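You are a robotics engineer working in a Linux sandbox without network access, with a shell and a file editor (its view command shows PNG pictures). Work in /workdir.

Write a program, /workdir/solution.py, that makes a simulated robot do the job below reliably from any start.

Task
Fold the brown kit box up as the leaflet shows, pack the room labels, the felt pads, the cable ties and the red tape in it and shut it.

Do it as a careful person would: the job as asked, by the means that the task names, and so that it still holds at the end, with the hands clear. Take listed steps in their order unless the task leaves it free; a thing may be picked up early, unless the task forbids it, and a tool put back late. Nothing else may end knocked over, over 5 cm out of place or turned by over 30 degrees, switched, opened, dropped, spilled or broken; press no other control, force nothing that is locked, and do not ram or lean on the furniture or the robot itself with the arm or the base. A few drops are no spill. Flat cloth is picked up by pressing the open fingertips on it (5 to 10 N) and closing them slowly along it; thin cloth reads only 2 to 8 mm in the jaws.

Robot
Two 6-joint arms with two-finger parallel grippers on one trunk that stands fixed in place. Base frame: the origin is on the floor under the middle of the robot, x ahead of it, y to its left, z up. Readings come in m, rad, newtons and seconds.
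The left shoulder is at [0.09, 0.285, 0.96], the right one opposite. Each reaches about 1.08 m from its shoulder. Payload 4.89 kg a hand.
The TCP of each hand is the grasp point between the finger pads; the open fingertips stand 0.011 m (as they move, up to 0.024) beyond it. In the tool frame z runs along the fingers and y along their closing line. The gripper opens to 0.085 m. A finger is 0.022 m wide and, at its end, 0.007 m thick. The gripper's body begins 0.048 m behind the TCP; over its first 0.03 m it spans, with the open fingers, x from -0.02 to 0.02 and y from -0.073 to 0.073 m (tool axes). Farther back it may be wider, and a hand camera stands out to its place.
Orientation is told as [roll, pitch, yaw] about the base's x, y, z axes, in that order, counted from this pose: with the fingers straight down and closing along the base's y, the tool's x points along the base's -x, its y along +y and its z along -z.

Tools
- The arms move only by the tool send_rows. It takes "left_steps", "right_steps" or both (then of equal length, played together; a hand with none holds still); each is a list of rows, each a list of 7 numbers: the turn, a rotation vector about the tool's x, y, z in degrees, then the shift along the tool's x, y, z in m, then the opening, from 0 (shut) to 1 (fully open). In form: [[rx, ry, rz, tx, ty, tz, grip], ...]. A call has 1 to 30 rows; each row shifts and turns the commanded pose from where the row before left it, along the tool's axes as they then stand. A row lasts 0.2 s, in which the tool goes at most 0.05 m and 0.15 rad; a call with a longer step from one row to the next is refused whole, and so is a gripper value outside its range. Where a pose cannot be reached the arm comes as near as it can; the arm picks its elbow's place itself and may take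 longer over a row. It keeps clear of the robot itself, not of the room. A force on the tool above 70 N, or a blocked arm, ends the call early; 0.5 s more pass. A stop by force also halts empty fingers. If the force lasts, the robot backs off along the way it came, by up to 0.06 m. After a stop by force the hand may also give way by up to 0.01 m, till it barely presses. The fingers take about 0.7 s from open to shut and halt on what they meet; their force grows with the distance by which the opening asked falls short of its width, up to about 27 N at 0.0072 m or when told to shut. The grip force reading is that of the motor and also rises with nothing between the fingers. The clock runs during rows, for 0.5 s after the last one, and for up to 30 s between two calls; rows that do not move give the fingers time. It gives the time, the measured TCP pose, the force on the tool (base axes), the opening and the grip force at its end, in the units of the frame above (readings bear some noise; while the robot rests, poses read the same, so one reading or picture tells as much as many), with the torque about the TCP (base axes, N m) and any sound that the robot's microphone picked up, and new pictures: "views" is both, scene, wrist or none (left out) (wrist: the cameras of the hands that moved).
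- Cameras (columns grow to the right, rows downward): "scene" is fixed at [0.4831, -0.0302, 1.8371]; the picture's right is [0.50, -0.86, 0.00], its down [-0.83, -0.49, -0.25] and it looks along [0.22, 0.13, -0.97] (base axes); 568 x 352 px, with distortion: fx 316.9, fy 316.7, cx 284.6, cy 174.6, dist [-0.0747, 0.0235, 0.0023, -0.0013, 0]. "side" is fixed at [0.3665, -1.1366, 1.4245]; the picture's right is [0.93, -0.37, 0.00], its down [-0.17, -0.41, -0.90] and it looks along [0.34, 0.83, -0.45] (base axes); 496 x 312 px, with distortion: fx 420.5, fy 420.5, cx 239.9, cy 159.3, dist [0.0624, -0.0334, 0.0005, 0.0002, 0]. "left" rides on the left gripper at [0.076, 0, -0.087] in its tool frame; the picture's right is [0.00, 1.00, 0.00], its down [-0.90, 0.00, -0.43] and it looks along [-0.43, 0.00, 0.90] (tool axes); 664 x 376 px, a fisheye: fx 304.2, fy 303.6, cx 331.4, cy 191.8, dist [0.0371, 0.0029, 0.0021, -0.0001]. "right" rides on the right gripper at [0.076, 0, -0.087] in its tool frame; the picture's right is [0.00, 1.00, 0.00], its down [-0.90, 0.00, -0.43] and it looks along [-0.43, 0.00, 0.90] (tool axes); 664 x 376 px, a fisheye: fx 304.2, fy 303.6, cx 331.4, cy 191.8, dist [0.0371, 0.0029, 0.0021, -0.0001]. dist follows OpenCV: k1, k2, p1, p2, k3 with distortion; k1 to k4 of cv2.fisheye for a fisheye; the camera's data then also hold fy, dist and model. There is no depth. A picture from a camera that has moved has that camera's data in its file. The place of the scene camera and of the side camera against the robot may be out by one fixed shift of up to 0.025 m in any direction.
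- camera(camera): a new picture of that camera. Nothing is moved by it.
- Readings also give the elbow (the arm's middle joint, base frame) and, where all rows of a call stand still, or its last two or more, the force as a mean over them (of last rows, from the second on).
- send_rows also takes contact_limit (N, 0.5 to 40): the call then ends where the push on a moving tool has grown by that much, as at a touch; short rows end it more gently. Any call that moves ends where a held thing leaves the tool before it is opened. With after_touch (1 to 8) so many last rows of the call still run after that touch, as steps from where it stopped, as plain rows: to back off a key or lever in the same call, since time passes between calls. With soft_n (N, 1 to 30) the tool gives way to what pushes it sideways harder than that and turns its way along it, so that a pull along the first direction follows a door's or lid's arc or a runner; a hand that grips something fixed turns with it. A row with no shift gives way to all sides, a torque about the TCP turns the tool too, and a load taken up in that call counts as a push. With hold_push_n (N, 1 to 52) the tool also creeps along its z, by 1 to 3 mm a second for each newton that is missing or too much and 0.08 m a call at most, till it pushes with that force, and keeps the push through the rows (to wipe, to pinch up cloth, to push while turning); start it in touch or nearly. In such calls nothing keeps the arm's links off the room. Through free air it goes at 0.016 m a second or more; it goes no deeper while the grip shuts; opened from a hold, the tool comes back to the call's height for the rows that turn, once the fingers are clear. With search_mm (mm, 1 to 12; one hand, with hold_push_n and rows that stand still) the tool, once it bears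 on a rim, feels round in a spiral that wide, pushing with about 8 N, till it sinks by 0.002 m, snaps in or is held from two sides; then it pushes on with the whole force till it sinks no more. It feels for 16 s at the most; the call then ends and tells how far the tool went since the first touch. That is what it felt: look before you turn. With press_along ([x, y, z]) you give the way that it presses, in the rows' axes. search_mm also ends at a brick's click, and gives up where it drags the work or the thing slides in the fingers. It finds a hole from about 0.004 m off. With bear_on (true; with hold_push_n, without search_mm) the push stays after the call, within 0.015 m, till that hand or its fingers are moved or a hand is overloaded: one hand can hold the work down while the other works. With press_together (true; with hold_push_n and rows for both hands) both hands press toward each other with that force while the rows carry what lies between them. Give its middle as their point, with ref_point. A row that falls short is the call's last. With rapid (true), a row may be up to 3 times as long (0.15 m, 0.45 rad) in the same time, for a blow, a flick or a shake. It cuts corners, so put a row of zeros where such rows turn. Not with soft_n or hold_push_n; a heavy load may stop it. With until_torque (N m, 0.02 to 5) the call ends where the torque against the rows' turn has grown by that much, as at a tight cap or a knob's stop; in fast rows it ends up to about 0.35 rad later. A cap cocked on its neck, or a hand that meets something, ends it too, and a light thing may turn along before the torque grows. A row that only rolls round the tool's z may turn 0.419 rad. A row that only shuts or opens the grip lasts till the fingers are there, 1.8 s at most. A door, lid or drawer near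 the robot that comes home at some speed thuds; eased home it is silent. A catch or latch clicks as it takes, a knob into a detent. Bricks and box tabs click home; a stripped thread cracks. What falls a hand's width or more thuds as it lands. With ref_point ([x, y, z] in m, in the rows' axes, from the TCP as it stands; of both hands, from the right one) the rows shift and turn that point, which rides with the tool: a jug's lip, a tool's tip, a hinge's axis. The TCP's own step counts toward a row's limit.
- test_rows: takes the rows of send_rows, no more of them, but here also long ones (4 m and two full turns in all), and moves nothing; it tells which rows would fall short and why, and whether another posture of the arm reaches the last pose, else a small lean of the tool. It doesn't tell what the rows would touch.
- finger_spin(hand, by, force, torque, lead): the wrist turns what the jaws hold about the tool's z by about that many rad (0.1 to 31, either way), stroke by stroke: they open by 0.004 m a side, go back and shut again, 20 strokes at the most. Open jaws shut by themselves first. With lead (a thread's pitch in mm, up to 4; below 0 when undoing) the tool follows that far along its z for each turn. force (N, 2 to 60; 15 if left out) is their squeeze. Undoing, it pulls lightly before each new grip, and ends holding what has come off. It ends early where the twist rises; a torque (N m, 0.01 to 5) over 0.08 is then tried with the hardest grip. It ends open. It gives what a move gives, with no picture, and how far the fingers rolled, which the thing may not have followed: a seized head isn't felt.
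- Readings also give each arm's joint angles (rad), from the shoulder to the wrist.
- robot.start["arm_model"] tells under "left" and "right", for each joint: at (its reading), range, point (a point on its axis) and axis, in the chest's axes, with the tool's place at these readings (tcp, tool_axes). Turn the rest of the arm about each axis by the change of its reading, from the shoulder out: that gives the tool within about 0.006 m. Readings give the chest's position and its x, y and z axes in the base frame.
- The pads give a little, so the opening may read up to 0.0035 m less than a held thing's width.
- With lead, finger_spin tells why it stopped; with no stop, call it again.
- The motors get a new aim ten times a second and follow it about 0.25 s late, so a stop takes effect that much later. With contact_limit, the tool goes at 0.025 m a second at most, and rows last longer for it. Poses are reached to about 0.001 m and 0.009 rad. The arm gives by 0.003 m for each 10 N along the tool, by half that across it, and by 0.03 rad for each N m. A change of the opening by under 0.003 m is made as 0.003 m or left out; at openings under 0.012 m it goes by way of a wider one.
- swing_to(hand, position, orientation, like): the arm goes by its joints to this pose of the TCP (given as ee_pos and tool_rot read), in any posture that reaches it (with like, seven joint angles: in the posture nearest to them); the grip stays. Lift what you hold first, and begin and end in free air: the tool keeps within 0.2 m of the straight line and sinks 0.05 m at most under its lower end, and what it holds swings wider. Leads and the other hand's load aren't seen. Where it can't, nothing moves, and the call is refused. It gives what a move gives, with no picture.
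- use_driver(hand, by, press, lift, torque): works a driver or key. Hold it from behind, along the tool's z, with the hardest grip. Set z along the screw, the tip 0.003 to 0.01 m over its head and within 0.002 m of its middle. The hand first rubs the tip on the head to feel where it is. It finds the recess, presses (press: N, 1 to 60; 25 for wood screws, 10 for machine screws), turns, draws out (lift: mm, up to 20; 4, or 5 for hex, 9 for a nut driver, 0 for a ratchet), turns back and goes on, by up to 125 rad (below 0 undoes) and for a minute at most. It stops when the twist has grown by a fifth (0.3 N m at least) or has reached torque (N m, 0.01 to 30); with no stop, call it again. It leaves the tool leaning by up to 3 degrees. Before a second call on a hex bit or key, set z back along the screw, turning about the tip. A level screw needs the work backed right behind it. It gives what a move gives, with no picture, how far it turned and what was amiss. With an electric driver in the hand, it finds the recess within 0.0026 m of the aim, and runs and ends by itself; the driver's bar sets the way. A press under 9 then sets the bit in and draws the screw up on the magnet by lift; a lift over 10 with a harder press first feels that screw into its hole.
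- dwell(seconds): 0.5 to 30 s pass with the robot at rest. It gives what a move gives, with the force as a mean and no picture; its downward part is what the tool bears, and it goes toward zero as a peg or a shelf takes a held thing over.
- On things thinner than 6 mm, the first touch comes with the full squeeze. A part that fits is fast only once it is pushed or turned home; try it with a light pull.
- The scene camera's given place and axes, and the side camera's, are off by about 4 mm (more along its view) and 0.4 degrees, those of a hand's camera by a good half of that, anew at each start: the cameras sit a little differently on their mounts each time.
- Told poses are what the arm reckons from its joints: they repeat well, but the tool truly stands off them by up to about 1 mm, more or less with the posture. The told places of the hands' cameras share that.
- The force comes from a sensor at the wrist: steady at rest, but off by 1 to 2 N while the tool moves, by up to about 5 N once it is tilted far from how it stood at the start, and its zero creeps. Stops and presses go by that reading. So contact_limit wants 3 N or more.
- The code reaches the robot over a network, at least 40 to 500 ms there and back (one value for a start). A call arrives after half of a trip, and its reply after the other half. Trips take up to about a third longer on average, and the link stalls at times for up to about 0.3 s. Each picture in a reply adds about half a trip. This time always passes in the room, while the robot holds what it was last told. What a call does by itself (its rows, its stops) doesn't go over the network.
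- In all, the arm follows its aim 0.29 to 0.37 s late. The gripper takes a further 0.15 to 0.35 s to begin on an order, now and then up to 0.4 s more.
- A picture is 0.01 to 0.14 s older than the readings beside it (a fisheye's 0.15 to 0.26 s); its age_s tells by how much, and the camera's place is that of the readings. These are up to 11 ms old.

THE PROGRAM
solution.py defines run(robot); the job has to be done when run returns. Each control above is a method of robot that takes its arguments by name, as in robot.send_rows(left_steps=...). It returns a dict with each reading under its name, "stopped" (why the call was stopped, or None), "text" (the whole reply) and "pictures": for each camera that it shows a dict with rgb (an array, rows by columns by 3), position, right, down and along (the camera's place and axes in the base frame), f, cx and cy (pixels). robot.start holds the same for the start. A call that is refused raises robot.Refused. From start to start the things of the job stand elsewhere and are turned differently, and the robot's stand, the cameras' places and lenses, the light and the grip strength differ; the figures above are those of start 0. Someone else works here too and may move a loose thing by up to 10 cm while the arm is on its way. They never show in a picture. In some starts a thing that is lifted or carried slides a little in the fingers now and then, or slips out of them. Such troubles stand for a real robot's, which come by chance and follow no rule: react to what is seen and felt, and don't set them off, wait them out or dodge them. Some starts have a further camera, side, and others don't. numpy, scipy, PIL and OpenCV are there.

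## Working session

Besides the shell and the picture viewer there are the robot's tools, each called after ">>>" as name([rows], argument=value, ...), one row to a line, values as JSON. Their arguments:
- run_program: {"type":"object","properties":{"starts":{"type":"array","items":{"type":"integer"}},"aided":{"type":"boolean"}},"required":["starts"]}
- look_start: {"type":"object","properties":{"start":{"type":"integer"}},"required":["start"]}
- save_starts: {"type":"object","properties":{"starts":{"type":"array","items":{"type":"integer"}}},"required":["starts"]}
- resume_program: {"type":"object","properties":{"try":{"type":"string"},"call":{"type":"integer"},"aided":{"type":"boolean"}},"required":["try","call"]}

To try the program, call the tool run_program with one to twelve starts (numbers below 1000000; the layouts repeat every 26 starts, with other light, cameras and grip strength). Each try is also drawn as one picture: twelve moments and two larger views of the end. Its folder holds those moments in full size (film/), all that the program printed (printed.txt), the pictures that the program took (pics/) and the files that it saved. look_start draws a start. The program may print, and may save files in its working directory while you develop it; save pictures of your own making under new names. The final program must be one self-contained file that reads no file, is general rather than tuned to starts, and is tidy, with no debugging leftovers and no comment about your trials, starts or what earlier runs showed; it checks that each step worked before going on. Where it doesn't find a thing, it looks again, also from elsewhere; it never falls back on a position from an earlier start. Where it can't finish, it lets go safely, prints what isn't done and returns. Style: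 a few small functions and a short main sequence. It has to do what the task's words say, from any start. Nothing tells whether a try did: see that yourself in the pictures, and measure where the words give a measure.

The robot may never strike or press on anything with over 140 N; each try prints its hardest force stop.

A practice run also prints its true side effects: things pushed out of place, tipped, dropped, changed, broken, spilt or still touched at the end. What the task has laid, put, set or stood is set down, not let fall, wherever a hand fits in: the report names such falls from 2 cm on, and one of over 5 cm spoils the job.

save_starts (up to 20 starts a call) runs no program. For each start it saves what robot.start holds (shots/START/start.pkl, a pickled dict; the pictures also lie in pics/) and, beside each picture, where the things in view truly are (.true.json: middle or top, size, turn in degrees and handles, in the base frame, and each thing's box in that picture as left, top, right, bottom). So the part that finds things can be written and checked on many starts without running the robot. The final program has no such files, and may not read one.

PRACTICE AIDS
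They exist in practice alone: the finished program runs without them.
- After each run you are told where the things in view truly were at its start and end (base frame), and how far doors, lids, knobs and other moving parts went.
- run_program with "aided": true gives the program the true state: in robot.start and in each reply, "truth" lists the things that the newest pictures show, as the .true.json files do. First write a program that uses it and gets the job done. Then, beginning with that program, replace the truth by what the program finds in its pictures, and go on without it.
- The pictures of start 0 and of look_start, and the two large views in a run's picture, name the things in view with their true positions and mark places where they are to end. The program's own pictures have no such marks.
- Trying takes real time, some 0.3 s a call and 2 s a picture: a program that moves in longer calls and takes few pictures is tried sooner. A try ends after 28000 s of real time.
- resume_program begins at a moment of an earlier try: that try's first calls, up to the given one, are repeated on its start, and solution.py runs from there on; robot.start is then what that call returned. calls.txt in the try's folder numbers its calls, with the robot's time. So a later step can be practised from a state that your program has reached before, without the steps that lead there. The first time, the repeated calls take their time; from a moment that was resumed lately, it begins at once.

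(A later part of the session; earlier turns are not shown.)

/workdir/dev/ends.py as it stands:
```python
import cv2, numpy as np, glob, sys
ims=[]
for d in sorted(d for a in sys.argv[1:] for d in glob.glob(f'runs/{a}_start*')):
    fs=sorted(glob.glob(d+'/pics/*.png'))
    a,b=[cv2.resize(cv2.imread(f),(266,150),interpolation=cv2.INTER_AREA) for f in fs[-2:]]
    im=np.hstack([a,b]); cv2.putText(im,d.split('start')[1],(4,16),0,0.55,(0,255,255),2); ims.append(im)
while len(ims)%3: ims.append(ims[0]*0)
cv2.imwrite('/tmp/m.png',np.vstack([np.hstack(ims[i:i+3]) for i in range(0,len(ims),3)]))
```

>>> run_program(starts=[539,540,541,542,543,544,545])

```text
start 539: the program ran to its end; ended at 818 s after 287 calls; force stops 0; side effects: none; picture: runs/072_start539/film.png
truly, at the start (base frame, m): brown kit box middle [0.746, -0.049, 0.741], turned -176.0 degrees; room labels middle [0.885, 0.35, 0.753], turned -88.0 degrees; brown kit box inside top [0.746, -0.05, 0.743], turned -176.0 degrees; felt pads middle [0.817, 0.296, 0.754], turned -96.0 degrees; cable ties middle [0.69, 0.337, 0.753], turned -89.0 degrees; red tape middle [0.757, 0.361, 0.753], turned -91.0 degrees; brown kit box right back ear middle [0.63, -0.169, 0.741], turned to 0.0 degrees (shut 90.0, open 0.0); brown kit box right side middle [0.622, -0.057, 0.741], turned to 0.0 degrees (shut 90.0, open 0.0); brown kit box right lid wing middle [0.648, -0.283, 0.741], turned to 0.0 degrees (shut 90.0, open 0.0); brown kit box back wall middle [0.754, -0.163, 0.741], turned to -0.0 degrees (shut 90.0, open 0.0); goods tray middle [0.79, 0.326, 0.746], turned -91.0 degrees; brown kit box right front ear middle [0.614, 0.055, 0.741], turned to -0.0 degrees (shut 90.0, open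 0.0); brown kit box lid middle [0.761, -0.271, 0.741], turned to 0.0 degrees (shut 90.0, open 0.0); brown kit box front wall middle [0.738, 0.065, 0.741], turned to -0.0 degrees (shut 90.0, open 0.0); brown kit box wall top middle [0.736, 0.096, 0.741], turned to -0.0 degrees (shut 90.0, open 0.0); brown kit box left back ear middle [0.877, -0.152, 0.741], turned to 0.0 degrees (shut 90.0, open 0.0)
truly, at the end (base frame, m): brown kit box middle [0.72, -0.051, 0.741], turned -176.0 degrees; room labels middle [0.684, -0.083, 0.752], turned 4.0 degrees; brown kit box inside top [0.72, -0.053, 0.743], turned -176.0 degrees; felt pads middle [0.76, -0.076, 0.753], turned 4.0 degrees; cable ties middle [0.679, -0.026, 0.752], turned 4.0 degrees; red tape middle [0.753, -0.017, 0.752], turned 112.0 degrees; brown kit box right lid wing middle [0.629, -0.062, 0.775], turned to 90.6 degrees (shut 90.0, open 0.0); brown kit box right side middle [0.624, -0.058, 0.769], turned to 89.3 degrees (shut 90.0, open 0.0); brown kit box lid middle [0.721, -0.058, 0.796], turned to 92.5 degrees (shut 90.0, open 0.0); brown kit box wall top middle [0.714, 0.032, 0.797], turned to 90.1 degrees (shut 90.0, open 0.0); brown kit box right front ear middle [0.647, 0.027, 0.769], turned to 89.6 degrees (shut 90.0, open 0.0); brown kit box lid flap middle [0.714, 0.024, 0.773], turned to 86.1 degrees (shut 90.0, open 0.0); brown kit box inner wall middle [0.714, 0.029, 0.769], turned to 90.4 degrees (shut 90.0, open 0.0); brown kit box front wall middle [0.714, 0.035, 0.769], turned to 89.5 degrees (shut 90.0, open 0.0); brown kit box right back ear middle [0.659, -0.139, 0.769], turned to 89.5 degrees (shut 90.0, open 0.0); brown kit box back wall middle [0.727, -0.139, 0.769], turned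 to 87.7 degrees (shut 90.0, open 0.0)
truly, parts that move: brown kit box right back ear turns from 90 (shut) to 0 (open) degrees: 0 at the start, -27.9 to 146.3 on the way, 89.5 at the end; brown kit box right side turns from 90 (shut) to 0 (open) degrees: 0 at the start, 0 to 146.9 on the way, 89.3 at the end; brown kit box right lid wing turns from 90 (shut) to 0 (open) degrees: 0 at the start, 0 to 152.9 on the way, 90.6 at the end; brown kit box back wall turns from 90 (shut) to 0 (open) degrees: -0 at the start, -0 to 90.5 on the way, 87.7 at the end; brown kit box right front ear turns from 90 (shut) to 0 (open) degrees: -0 at the start, -27.9 to 148.1 on the way, 89.6 at the end; brown kit box lid turns from 90 (shut) to 0 (open) degrees: 0 at the start, -0.9 to 92.5 on the way, 92.5 at the end; brown kit box front wall turns from 90 (shut) to 0 (open) degrees: -0 at the start, -0.1 to 90.6 on the way, 89.5 at the end; brown kit box wall top turns from 90 (shut) to 0 (open) degrees: -0 at the start, -1.9 to 91 on the way, 90.1 at the end
The box is folded, packed and shut.

start 540: the program ran to its end; ended at 858 s after 305 calls; force stops 0; side effects: none; picture: runs/072_start540/film.png
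truly, at the start (base frame, m): brown kit box middle [0.779, 0.016, 0.741], turned 160.0 degrees; room labels middle [0.895, 0.41, 0.753], turned -87.0 degrees; brown kit box inside top [0.779, 0.014, 0.743], turned 160.0 degrees; felt pads middle [0.828, 0.355, 0.754], turned -95.0 degrees; cable ties middle [0.7, 0.395, 0.753], turned -88.0 degrees; red tape middle [0.767, 0.42, 0.753], turned -90.0 degrees; brown kit box right back ear middle [0.625, -0.049, 0.741], turned to 0.0 degrees (shut 90.0, open 0.0); brown kit box right side middle [0.662, 0.057, 0.741], turned to 0.0 degrees (shut 90.0, open 0.0); brown kit box right lid wing middle [0.597, -0.16, 0.741], turned to 0.0 degrees (shut 90.0, open 0.0); brown kit box back wall middle [0.741, -0.092, 0.741], turned to -0.0 degrees (shut 90.0, open 0.0); brown kit box right front ear middle [0.7, 0.163, 0.741], turned to -0.0 degrees (shut 90.0, open 0.0); brown kit box lid middle [0.705, -0.195, 0.741], turned to 0.0 degrees (shut 90.0, open 0.0); goods tray middle [0.8, 0.385, 0.746], turned -90.0 degrees; brown kit box front wall middle [0.817, 0.123, 0.741], turned to -0.0 degrees (shut 90.0, open 0.0); brown kit box lid flap middle [0.67, -0.293, 0.741], turned to 0.0 degrees (shut 90.0, open 0.0)
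truly, at the end (base frame, m): brown kit box middle [0.713, -0.043, 0.741], turned 180.0 degrees; room labels middle [0.673, -0.073, 0.752], turned 0.0 degrees; brown kit box inside top [0.713, -0.045, 0.743], turned 180.0 degrees; felt pads middle [0.753, -0.07, 0.753], turned 0.0 degrees; cable ties middle [0.674, -0.015, 0.752], turned 0.0 degrees; red tape middle [0.748, -0.011, 0.752], turned -139.0 degrees; brown kit box right lid wing middle [0.621, -0.047, 0.775], turned to 90.5 degrees (shut 90.0, open 0.0); brown kit box wall top middle [0.713, 0.04, 0.797], turned to 88.3 degrees (shut 90.0, open 0.0); brown kit box right side middle [0.616, -0.043, 0.769], turned to 89.3 degrees (shut 90.0, open 0.0); brown kit box lid middle [0.713, -0.051, 0.796], turned to 92.4 degrees (shut 90.0, open 0.0); brown kit box right front ear middle [0.646, 0.04, 0.769], turned to 89.6 degrees (shut 90.0, open 0.0); brown kit box lid flap middle [0.713, 0.032, 0.773], turned to 86.1 degrees (shut 90.0, open 0.0); brown kit box inner wall middle [0.713, 0.037, 0.77], turned to 92.2 degrees (shut 90.0, open 0.0); brown kit box front wall middle [0.713, 0.043, 0.769], turned to 89.5 degrees (shut 90.0, open 0.0); brown kit box right back ear middle [0.645, -0.127, 0.769], turned to 89.5 degrees (shut 90.0, open 0.0); brown kit box back wall middle [0.713, -0.131, 0.769], turned to 87.7 degrees (shut 90.0, open 0.0)
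truly, parts that move: brown kit box right back ear turns from 90 (shut) to 0 (open) degrees: 0 at the start, -27.9 to 147.5 on the way, 89.5 at the end; brown kit box right side turns from 90 (shut) to 0 (open) degrees: 0 at the start, 0 to 146.6 on the way, 89.3 at the end; brown kit box right lid wing turns from 90 (shut) to 0 (open) degrees: 0 at the start, 0 to 152.6 on the way, 90.5 at the end; brown kit box back wall turns from 90 (shut) to 0 (open) degrees: -0 at the start, -0.4 to 90.5 on the way, 87.7 at the end; brown kit box right front ear turns from 90 (shut) to 0 (open) degrees: -0 at the start, -27.9 to 146.8 on the way, 89.6 at the end; brown kit box lid turns from 90 (shut) to 0 (open) degrees: 0 at the start, -1 to 92.4 on the way, 92.4 at the end; brown kit box front wall turns from 90 (shut) to 0 (open) degrees: -0 at the start, -0.1 to 90.7 on the way, 89.5 at the end; brown kit box lid flap turns from 90 (shut) to 0 (open) degrees: 0 at the start, -1 to 105.7 on the way, 86.1 at the end
The box is folded, packed and shut.

start 541: the program ran to its end; ended at 873 s after 312 calls; force stops 0; side effects: none; picture: runs/072_start541/film.png
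truly, at the start (base frame, m): brown kit box middle [0.765, 0.047, 0.741], turned 180.0 degrees; room labels middle [0.913, 0.394, 0.753], turned -79.0 degrees; brown kit box inside top [0.765, 0.045, 0.743], turned 180.0 degrees; felt pads middle [0.855, 0.33, 0.754], turned -87.0 degrees; cable ties middle [0.722, 0.352, 0.753], turned -80.0 degrees; red tape middle [0.785, 0.386, 0.753], turned -82.0 degrees; brown kit box right back ear middle [0.641, -0.066, 0.741], turned to 0.0 degrees (shut 90.0, open 0.0); brown kit box right lid wing middle [0.652, -0.18, 0.741], turned to 0.0 degrees (shut 90.0, open 0.0); brown kit box right side middle [0.641, 0.047, 0.741], turned to -0.0 degrees (shut 90.0, open 0.0); brown kit box back wall middle [0.765, -0.067, 0.741], turned to -0.0 degrees (shut 90.0, open 0.0); brown kit box lid middle [0.765, -0.176, 0.741], turned to 0.0 degrees (shut 90.0, open 0.0); brown kit box lid flap middle [0.765, -0.281, 0.741], turned to 0.0 degrees (shut 90.0, open 0.0); brown kit box right front ear middle [0.641, 0.159, 0.741], turned to -0.0 degrees (shut 90.0, open 0.0); goods tray middle [0.823, 0.356, 0.746], turned -82.0 degrees; brown kit box inner wall middle [0.765, 0.222, 0.741], turned to -0.0 degrees (shut 90.0, open 0.0); brown kit box wall top middle [0.765, 0.192, 0.741], turned to -0.0 degrees (shut 90.0, open 0.0)
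truly, at the end (base frame, m): brown kit box middle [0.732, -0.039, 0.741], turned 180.0 degrees; room labels middle [0.693, -0.069, 0.752], turned 0.0 degrees; brown kit box inside top [0.732, -0.041, 0.743], turned 180.0 degrees; felt pads middle [0.772, -0.068, 0.753], turned -1.0 degrees; cable ties middle [0.694, -0.011, 0.752], turned 0.0 degrees; red tape middle [0.767, -0.008, 0.752], turned -142.0 degrees; brown kit box right lid wing middle [0.641, -0.042, 0.775], turned to 90.7 degrees (shut 90.0, open 0.0); brown kit box right side middle [0.636, -0.039, 0.769], turned to 89.3 degrees (shut 90.0, open 0.0); brown kit box wall top middle [0.733, 0.044, 0.797], turned to 89.8 degrees (shut 90.0, open 0.0); brown kit box lid middle [0.732, -0.046, 0.796], turned to 92.5 degrees (shut 90.0, open 0.0); brown kit box right front ear middle [0.665, 0.045, 0.769], turned to 89.6 degrees (shut 90.0, open 0.0); brown kit box lid flap middle [0.733, 0.037, 0.773], turned to 86.1 degrees (shut 90.0, open 0.0); brown kit box inner wall middle [0.733, 0.041, 0.769], turned to 90.7 degrees (shut 90.0, open 0.0); brown kit box front wall middle [0.733, 0.048, 0.769], turned to 89.5 degrees (shut 90.0, open 0.0); brown kit box right back ear middle [0.665, -0.122, 0.769], turned to 89.5 degrees (shut 90.0, open 0.0); brown kit box back wall middle [0.732, -0.127, 0.769], turned to 87.7 degrees (shut 90.0, open 0.0)
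truly, parts that move: brown kit box right back ear turns from 90 (shut) to 0 (open) degrees: 0 at the start, -27.9 to 146.9 on the way, 89.5 at the end; brown kit box right lid wing turns from 90 (shut) to 0 (open) degrees: 0 at the start, 0 to 153.1 on the way, 90.7 at the end; brown kit box right side turns from 90 (shut) to 0 (open) degrees: -0 at the start, -0 to 146.8 on the way, 89.3 at the end; brown kit box back wall turns from 90 (shut) to 0 (open) degrees: -0 at the start, -0 to 90.5 on the way, 87.7 at the end; brown kit box lid turns from 90 (shut) to 0 (open) degrees: 0 at the start, -1 to 92.5 on the way, 92.5 at the end; brown kit box lid flap turns from 90 (shut) to 0 (open) degrees: 0 at the start, -1.7 to 110.6 on the way, 86.1 at the end; brown kit box right front ear turns from 90 (shut) to 0 (open) degrees: -0 at the start, -27.9 to 148.4 on the way, 89.6 at the end; brown kit box inner wall turns from 90 (shut) to 0 (open) degrees: -0 at the start, -0 to 123 on the way, 90.7 at the end
pack cable ties: not between the fingers
The box is folded, packed and shut.

start 542: the program ran to its end; ended at 861 s after 311 calls; force stops 0; side effects: none; picture: runs/072_start542/film.png
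truly, at the start (base frame, m): brown kit box middle [0.796, -0.082, 0.741], turned 164.0 degrees; room labels middle [0.895, 0.31, 0.753], turned -87.0 degrees; brown kit box inside top [0.795, -0.083, 0.743], turned 164.0 degrees; felt pads middle [0.828, 0.255, 0.754], turned -95.0 degrees; cable ties middle [0.7, 0.295, 0.753], turned -88.0 degrees; red tape middle [0.767, 0.32, 0.753], turned -90.0 degrees; brown kit box right back ear middle [0.645, -0.155, 0.741], turned to 0.0 degrees (shut 90.0, open 0.0); brown kit box right side middle [0.677, -0.046, 0.741], turned to 0.0 degrees (shut 90.0, open 0.0); brown kit box right lid wing middle [0.623, -0.267, 0.741], turned to 0.0 degrees (shut 90.0, open 0.0); goods tray middle [0.8, 0.285, 0.746], turned -90.0 degrees; brown kit box back wall middle [0.764, -0.191, 0.741], turned to -0.0 degrees (shut 90.0, open 0.0); brown kit box right front ear middle [0.709, 0.061, 0.741], turned to -0.0 degrees (shut 90.0, open 0.0); brown kit box lid middle [0.733, -0.296, 0.741], turned to 0.0 degrees (shut 90.0, open 0.0)
truly, at the end (base frame, m): brown kit box middle [0.71, -0.044, 0.741], turned 179.0 degrees; room labels middle [0.674, -0.073, 0.752], turned 1.0 degrees; brown kit box inside top [0.71, -0.046, 0.743], turned 179.0 degrees; felt pads middle [0.75, -0.072, 0.753], turned -1.0 degrees; cable ties middle [0.673, -0.015, 0.752], turned 0.0 degrees; red tape middle [0.747, -0.013, 0.752], turned -97.0 degrees; brown kit box right lid wing middle [0.618, -0.046, 0.775], turned to 90.4 degrees (shut 90.0, open 0.0); brown kit box wall top middle [0.712, 0.039, 0.797], turned to 89.0 degrees (shut 90.0, open 0.0); brown kit box lid middle [0.71, -0.051, 0.796], turned to 92.4 degrees (shut 90.0, open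 0.0); brown kit box right side middle [0.613, -0.043, 0.769], turned to 89.3 degrees (shut 90.0, open 0.0); brown kit box right front ear middle [0.644, 0.04, 0.769], turned to 89.6 degrees (shut 90.0, open 0.0); brown kit box lid flap middle [0.711, 0.031, 0.773], turned to 86.1 degrees (shut 90.0, open 0.0); brown kit box inner wall middle [0.712, 0.036, 0.77], turned to 91.4 degrees (shut 90.0, open 0.0); brown kit box front wall middle [0.712, 0.043, 0.769], turned to 89.5 degrees (shut 90.0, open 0.0); brown kit box right back ear middle [0.641, -0.127, 0.769], turned to 89.5 degrees (shut 90.0, open 0.0); brown kit box back wall middle [0.709, -0.132, 0.769], turned to 87.7 degrees (shut 90.0, open 0.0)
truly, parts that move: brown kit box right back ear turns from 90 (shut) to 0 (open) degrees: 0 at the start, -27.9 to 147.8 on the way, 89.5 at the end; brown kit box right side turns from 90 (shut) to 0 (open) degrees: 0 at the start, 0 to 146.8 on the way, 89.3 at the end; brown kit box right lid wing turns from 90 (shut) to 0 (open) degrees: 0 at the start, 0 to 152.5 on the way, 90.4 at the end; brown kit box back wall turns from 90 (shut) to 0 (open) degrees: -0 at the start, -0.5 to 90.5 on the way, 87.7 at the end; brown kit box right front ear turns from 90 (shut) to 0 (open) degrees: -0 at the start, -27.9 to 146.6 on the way, 89.6 at the end; brown kit box lid turns from 90 (shut) to 0 (open) degrees: 0 at the start, -1.3 to 92.5 on the way, 92.4 at the end; brown kit box lid flap turns from 90 (shut) to 0 (open) degrees: 0 at the start, -0.8 to 106.5 on the way, 86.1 at the end; brown kit box left lid wing turns from 90 (shut) to 0 (open) degrees: 0 at the start, 0 to 153.3 on the way, 90.8 at the end
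The box is folded, packed and shut.

start 543: the program ran to its end; ended at 900 s after 297 calls; force stops 0; side effects: none; picture: runs/072_start543/film.png
truly, at the start (base frame, m): brown kit box middle [0.811, -0.09, 0.741], turned 172.0 degrees; room labels middle [0.895, 0.31, 0.753], turned -87.0 degrees; brown kit box inside top [0.811, -0.092, 0.743], turned 172.0 degrees; felt pads middle [0.828, 0.255, 0.754], turned -95.0 degrees; cable ties middle [0.7, 0.295, 0.753], turned -88.0 degrees; red tape middle [0.767, 0.32, 0.753], turned -90.0 degrees; brown kit box right back ear middle [0.673, -0.185, 0.741], turned to 0.0 degrees (shut 90.0, open 0.0); brown kit box right side middle [0.688, -0.073, 0.741], turned to 0.0 degrees (shut 90.0, open 0.0); brown kit box right lid wing middle [0.668, -0.3, 0.741], turned to 0.0 degrees (shut 90.0, open 0.0); brown kit box right front ear middle [0.704, 0.038, 0.741], turned to -0.0 degrees (shut 90.0, open 0.0)
truly, at the end (base frame, m): brown kit box middle [0.708, -0.043, 0.741], turned 179.0 degrees; room labels middle [0.67, -0.071, 0.752], turned -1.0 degrees; brown kit box inside top [0.708, -0.045, 0.743], turned 179.0 degrees; felt pads middle [0.747, -0.07, 0.753], turned -2.0 degrees; cable ties middle [0.671, -0.012, 0.752], turned -1.0 degrees; red tape middle [0.744, -0.008, 0.752], turned 129.0 degrees; brown kit box right lid wing middle [0.616, -0.046, 0.775], turned to 90.5 degrees (shut 90.0, open 0.0); brown kit box wall top middle [0.709, 0.04, 0.797], turned to 89.0 degrees (shut 90.0, open 0.0); brown kit box right side middle [0.611, -0.042, 0.769], turned to 89.3 degrees (shut 90.0, open 0.0); brown kit box lid middle [0.708, -0.051, 0.796], turned to 92.4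 degrees (shut 90.0, open 0.0); brown kit box right front ear middle [0.642, 0.041, 0.769], turned to 89.6 degrees (shut 90.0, open 0.0); brown kit box lid flap middle [0.709, 0.032, 0.773], turned to 86.1 degrees (shut 90.0, open 0.0); brown kit box inner wall middle [0.709, 0.037, 0.77], turned to 91.4 degrees (shut 90.0, open 0.0); brown kit box front wall middle [0.709, 0.043, 0.769], turned to 89.5 degrees (shut 90.0, open 0.0); brown kit box right back ear middle [0.639, -0.126, 0.769], turned to 89.5 degrees (shut 90.0, open 0.0); brown kit box back wall middle [0.706, -0.131, 0.769], turned to 87.7 degrees (shut 90.0, open 0.0)
truly, parts that move: brown kit box right back ear turns from 90 (shut) to 0 (open) degrees: 0 at the start, -27.9 to 147 on the way, 89.5 at the end; brown kit box right side turns from 90 (shut) to 0 (open) degrees: 0 at the start, 0 to 146.8 on the way, 89.3 at the end; brown kit box right lid wing turns from 90 (shut) to 0 (open) degrees: 0 at the start, 0 to 152.5 on the way, 90.5 at the end; brown kit box right front ear turns from 90 (shut) to 0 (open) degrees: -0 at the start, -27.9 to 146.3 on the way, 89.6 at the end; brown kit box lid flap turns from 90 (shut) to 0 (open) degrees: 0 at the start, -0.8 to 110.3 on the way, 86.1 at the end; brown kit box lid turns from 90 (shut) to 0 (open) degrees: 0 at the start, -1 to 92.5 on the way, 92.4 at the end; brown kit box back wall turns from 90 (shut) to 0 (open) degrees: -0 at the start, -0.5 to 90.4 on the way, 87.7 at the end; brown kit box left lid wing turns from 90 (shut) to 0 (open) degrees: 0 at the start, 0 to 153.2 on the way, 90.8 at the end
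The box is folded, packed and shut.

start 544: the program ran to its end; ended at 997 s after 369 calls; force stops 0; side effects: none; picture: runs/072_start544/film.png
truly, at the start (base frame, m): brown kit box middle [0.464, -0.622, 0.741], turned 123.0 degrees; room labels middle [0.81, -0.403, 0.753], turned -127.0 degrees; brown kit box inside top [0.463, -0.623, 0.743], turned 123.0 degrees; felt pads middle [0.724, -0.402, 0.754], turned -135.0 degrees; cable ties middle [0.652, -0.289, 0.753], turned -128.0 degrees; red tape middle [0.719, -0.313, 0.753], turned -130.0 degrees; brown kit box back wall middle [0.368, -0.685, 0.741], turned to -0.0 degrees (shut 90.0, open 0.0); brown kit box left side middle [0.532, -0.726, 0.741], turned to 0.0 degrees (shut 90.0, open 0.0); brown kit box left back ear middle [0.438, -0.788, 0.741], turned to 0.0 degrees (shut 90.0, open 0.0); brown kit box front wall middle [0.56, -0.56, 0.741], turned to -0.0 degrees (shut 90.0, open 0.0); brown kit box right side middle [0.396, -0.518, 0.741], turned to 0.0 degrees (shut 90.0, open 0.0); brown kit box right back ear middle [0.302, -0.58, 0.741], turned to 0.0 degrees (shut 90.0, open 0.0); brown kit box left front ear middle [0.626, -0.664, 0.741], turned to -0.0 degrees (shut 90.0, open 0.0); brown kit box wall top middle [0.585, -0.543, 0.741], turned to -0.0 degrees (shut 90.0, open 0.0); brown kit box lid middle [0.277, -0.745, 0.741], turned to -0.0 degrees (shut 90.0, open 0.0); brown kit box right front ear middle [0.49, -0.457, 0.741], turned to -0.0 degrees (shut 90.0, open 0.0)
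truly, at the end (base frame, m): brown kit box middle [0.528, -0.479, 0.741], turned 137.0 degrees; room labels middle [0.479, -0.474, 0.752], turned 137.0 degrees; brown kit box inside top [0.527, -0.48, 0.743], turned 137.0 degrees; felt pads middle [0.539, -0.527, 0.753], turned 137.0 degrees; cable ties middle [0.52, -0.432, 0.752], turned 137.0 degrees; red tape middle [0.576, -0.479, 0.752], turned 80.0 degrees; brown kit box right lid wing middle [0.459, -0.419, 0.774], turned to 90.1 degrees (shut 90.0, open 0.0); brown kit box wall top middle [0.585, -0.418, 0.797], turned to 86.7 degrees (shut 90.0, open 0.0); brown kit box right side middle [0.458, -0.413, 0.769], turned to 89.4 degrees (shut 90.0, open 0.0); brown kit box lid middle [0.523, -0.484, 0.796], turned to 92.7 degrees (shut 90.0, open 0.0); brown kit box right front ear middle [0.536, -0.372, 0.769], turned to 89.6 degrees (shut 90.0, open 0.0); brown kit box lid flap middle [0.58, -0.424, 0.772], turned to 85.8 degrees (shut 90.0, open 0.0); brown kit box inner wall middle [0.583, -0.42, 0.77], turned to 93.7 degrees (shut 90.0, open 0.0); brown kit box front wall middle [0.588, -0.416, 0.769], turned to 89.5 degrees (shut 90.0, open 0.0); brown kit box right back ear middle [0.422, -0.494, 0.769], turned to 89.5 degrees (shut 90.0, open 0.0); brown kit box back wall middle [0.468, -0.543, 0.769], turned to 87.7 degrees (shut 90.0, open 0.0)
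truly, parts that move: brown kit box back wall turns from 90 (shut) to 0 (open) degrees: -0 at the start, -0.5 to 90.4 on the way, 87.7 at the end; brown kit box left side turns from 90 (shut) to 0 (open) degrees: 0 at the start, 0 to 145.6 on the way, 89.4 at the end; brown kit box left back ear turns from 90 (shut) to 0 (open) degrees: 0 at the start, -25.8 to 146 on the way, 89.5 at the end; brown kit box front wall turns from 90 (shut) to 0 (open) degrees: -0 at the start, -0.1 to 90.6 on the way, 89.5 at the end; brown kit box right side turns from 90 (shut) to 0 (open) degrees: 0 at the start, 0 to 146.9 on the way, 89.4 at the end; brown kit box right back ear turns from 90 (shut) to 0 (open) degrees: 0 at the start, -27.9 to 147.2 on the way, 89.5 at the end; brown kit box left front ear turns from 90 (shut) to 0 (open) degrees: -0 at the start, -25.9 to 147.8 on the way, 89.6 at the end; brown kit box wall top turns from 90 (shut) to 0 (open) degrees: -0 at the start, -1.5 to 89.6 on the way, 86.7 at the end
The box is folded, packed and shut.

start 545: the program ran to its end; ended at 864 s after 311 calls; force stops 0; side effects: none; picture: runs/072_start545/film.png
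truly, at the start (base frame, m): brown kit box middle [0.808, -0.068, 0.741], turned 154.0 degrees; room labels middle [0.781, 0.25, 0.753], turned -166.0 degrees; brown kit box inside top [0.808, -0.069, 0.743], turned 154.0 degrees; felt pads middle [0.714, 0.305, 0.754], turned -174.0 degrees; cable ties middle [0.729, 0.439, 0.753], turned -167.0 degrees; red tape middle [0.766, 0.378, 0.753], turned -169.0 degrees; brown kit box right back ear middle [0.648, -0.116, 0.741], turned to 0.0 degrees (shut 90.0, open 0.0); goods tray middle [0.738, 0.339, 0.746], turned -169.0 degrees; brown kit box right lid wing middle [0.608, -0.223, 0.741], turned to 0.0 degrees (shut 90.0, open 0.0); brown kit box back wall middle [0.759, -0.171, 0.741], turned to -0.0 degrees (shut 90.0, open 0.0); brown kit box lid middle [0.712, -0.269, 0.741], turned to 0.0 degrees (shut 90.0, open 0.0); brown kit box right side middle [0.696, -0.014, 0.741], turned to 0.0 degrees (shut 90.0, open 0.0); brown kit box lid flap middle [0.667, -0.363, 0.741], turned to 0.0 degrees (shut 90.0, open 0.0); brown kit box left lid wing middle [0.813, -0.321, 0.741], turned to 0.0 degrees (shut 90.0, open 0.0); brown kit box left back ear middle [0.872, -0.223, 0.741], turned to 0.0 degrees (shut 90.0, open 0.0); brown kit box right front ear middle [0.745, 0.087, 0.741], turned to -0.0 degrees (shut 90.0, open 0.0)
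truly, at the end (base frame, m): brown kit box middle [0.71, -0.041, 0.741], turned -180.0 degrees; room labels middle [0.673, -0.072, 0.752], turned -179.0 degrees; brown kit box inside top [0.71, -0.043, 0.743], turned -180.0 degrees; felt pads middle [0.751, -0.068, 0.753], turned -180.0 degrees; cable ties middle [0.673, -0.013, 0.752], turned -179.0 degrees; red tape middle [0.745, -0.007, 0.752], turned -178.0 degrees; brown kit box right lid wing middle [0.618, -0.046, 0.775], turned to 90.1 degrees (shut 90.0, open 0.0); brown kit box wall top middle [0.71, 0.042, 0.797], turned to 89.6 degrees (shut 90.0, open 0.0); brown kit box lid middle [0.71, -0.048, 0.796], turned to 92.4 degrees (shut 90.0, open 0.0); brown kit box right side middle [0.613, -0.042, 0.769], turned to 89.3 degrees (shut 90.0, open 0.0); brown kit box right front ear middle [0.642, 0.041, 0.769], turned to 89.6 degrees (shut 90.0, open 0.0); brown kit box lid flap middle [0.71, 0.034, 0.773], turned to 86.1 degrees (shut 90.0, open 0.0); brown kit box inner wall middle [0.71, 0.039, 0.769], turned to 90.9 degrees (shut 90.0, open 0.0); brown kit box front wall middle [0.71, 0.045, 0.769], turned to 89.5 degrees (shut 90.0, open 0.0); brown kit box right back ear middle [0.644, -0.125, 0.769], turned to 89.5 degrees (shut 90.0, open 0.0); brown kit box back wall middle [0.711, -0.129, 0.769], turned to 87.7 degrees (shut 90.0, open 0.0)
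truly, parts that move: brown kit box right back ear turns from 90 (shut) to 0 (open) degrees: 0 at the start, -27.9 to 147.3 on the way, 89.5 at the end; brown kit box right lid wing turns from 90 (shut) to 0 (open) degrees: 0 at the start, 0 to 152 on the way, 90.1 at the end; brown kit box back wall turns from 90 (shut) to 0 (open) degrees: -0 at the start, -0 to 90.4 on the way, 87.7 at the end; brown kit box lid turns from 90 (shut) to 0 (open) degrees: 0 at the start, -1 to 92.5 on the way, 92.4 at the end; brown kit box right side turns from 90 (shut) to 0 (open) degrees: 0 at the start, 0 to 146.8 on the way, 89.3 at the end; brown kit box lid flap turns from 90 (shut) to 0 (open) degrees: 0 at the start, -0.9 to 105.3 on the way, 86.1 at the end; brown kit box left lid wing turns from 90 (shut) to 0 (open) degrees: 0 at the start, 0 to 153.7 on the way, 91 at the end; brown kit box left back ear turns from 90 (shut) to 0 (open) degrees: 0 at the start, -24.2 to 146.5 on the way, 89.5 at the end
The box is folded, packed and shut.
```

```bash
cd /workdir && python3 dev/ends.py 071 072 && cp /tmp/m.png /tmp/e.png && python3 - <<'E'
import cv2, numpy as np, glob
a=sorted(glob.glob('runs/071_start533/pics/*.png')); b=sorted(glob.glob('runs/072_start541/pics/*.png'))
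print([f.split('/')[-1][:5] for f in a[-24:]], [f.split('/')[-1][:5] for f in b[-9:]])
ims=[]
for f in a[-20:-10]+b[-8:-3]:
    im=cv2.resize(cv2.imread(f),(320,181),interpolation=cv2.INTER_AREA); cv2.putText(im,f.split('start')[1].replace('/pics/',' ')[:7],(4,16),0,0.55,(0,255,255),2); ims.append(im)
cv2.imwrite('/tmp/m.png',np.vstack([np.hstack(ims[i:i+5]) for i in range(0,15,5)]))
E
```

```text
['251_r', '254_r', '268_l', '270_l', '273_l', '279_l', '281_l', '285_l', '292_l', '294_l', '297_l', '304_l', '306_l', '309_l', '315_l', '317_l', '320_l', '327_l', '329_l', '331_l', '334_l', '340_l', '342_l', '378_l'] ['301_l', '303_l', '307_l', '312_l', '314_l', '317_l', '323_l', '326_l', '363_l']
```

View /tmp/m.png

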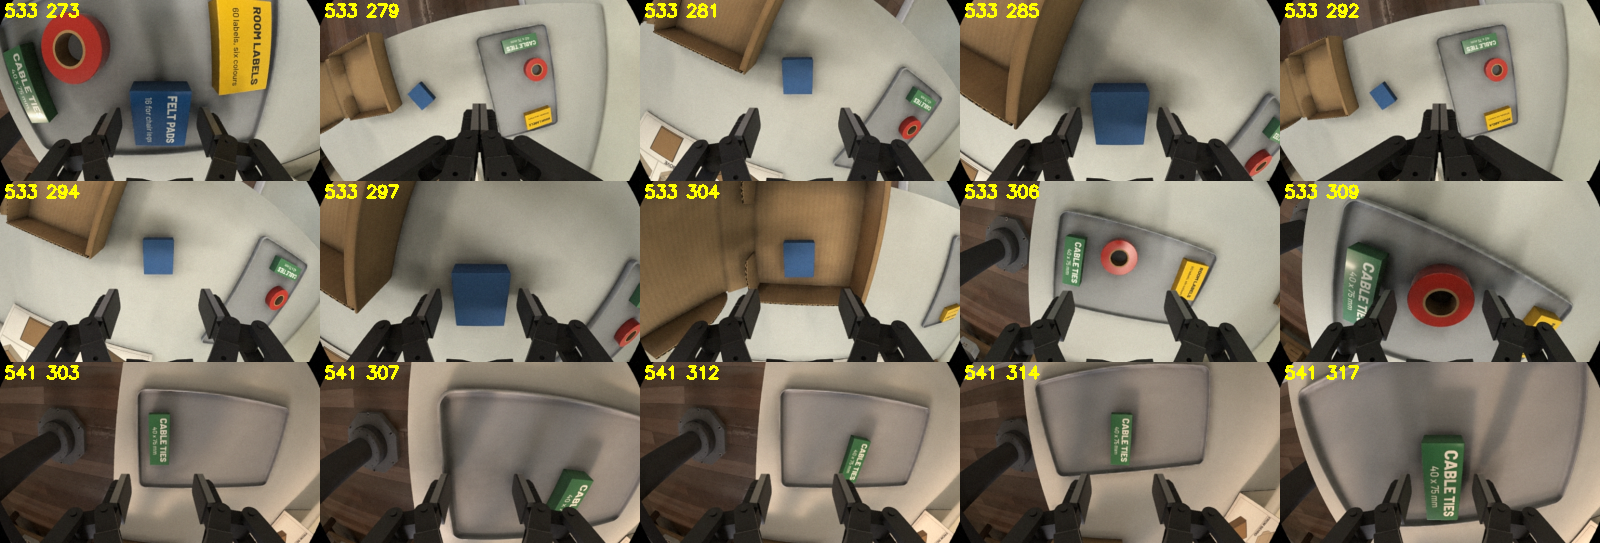

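View /tmp/e.png

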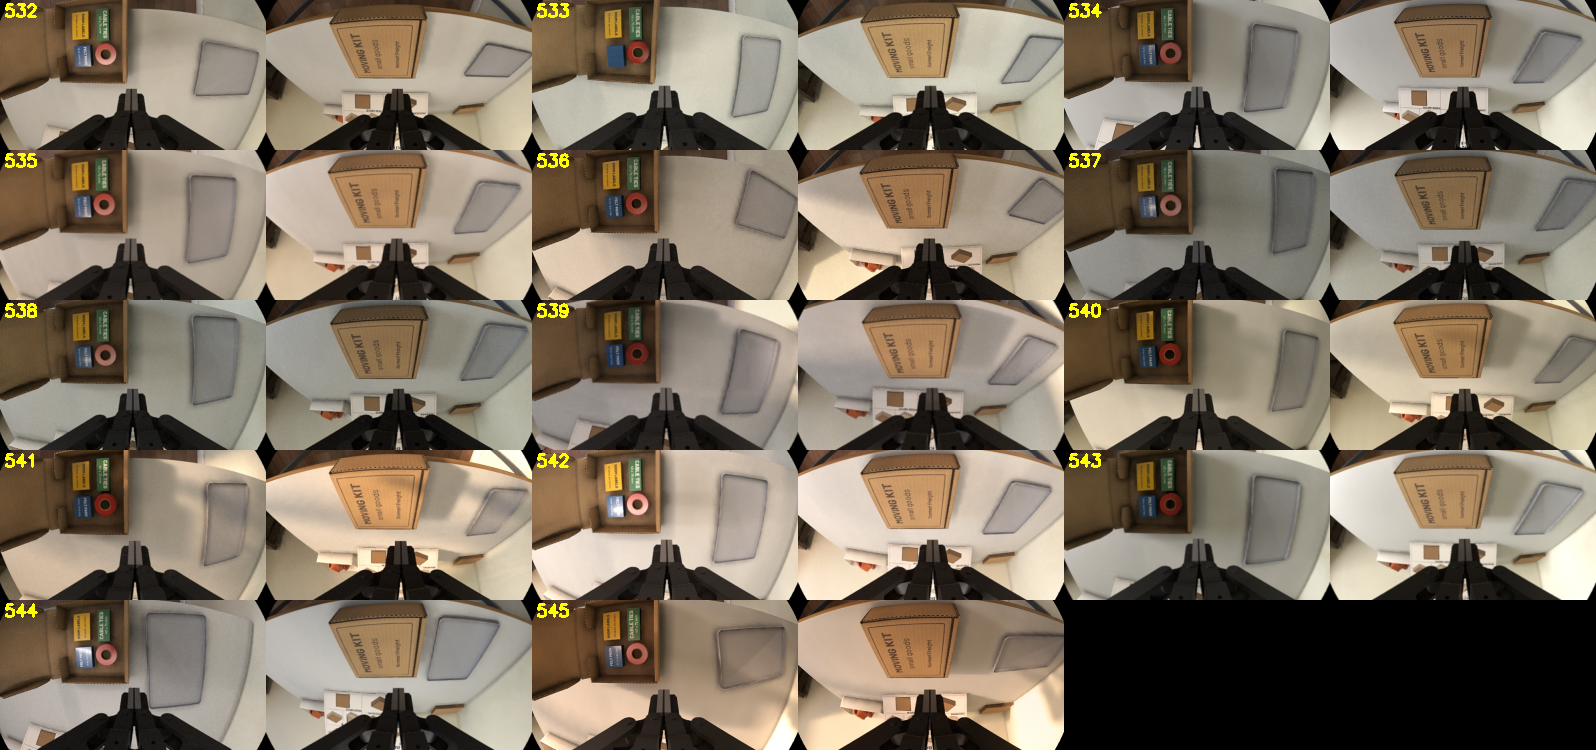

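```bash
cd /workdir && cmp solution.py runs/072_start545/solution.py && cmp solution.py runs/070_start520/solution.py && echo "final file is the one that was tried"; grep -c "pickle\|truth\|[^_a-z]open(" solution.py; grep -L "The box is folded" runs/07[012]_*/printed.txt; grep -v "The box is folded" runs/07[012]_*/printed.txt | cut -c1-130
```

```text
final file is the one that was tried
0
runs/070_start526/printed.txt:pack felt pads: moved since the last look
runs/071_start533/printed.txt:pack felt pads: stopped in row 14 (left hand): the held thing left the tool; the commanded pose is n
runs/071_start533/printed.txt:pack felt pads: stopped in row 4 (left hand): the held thing left the tool; the commanded pose is no
runs/072_start541/printed.txt:pack cable ties: not between the fingers
```

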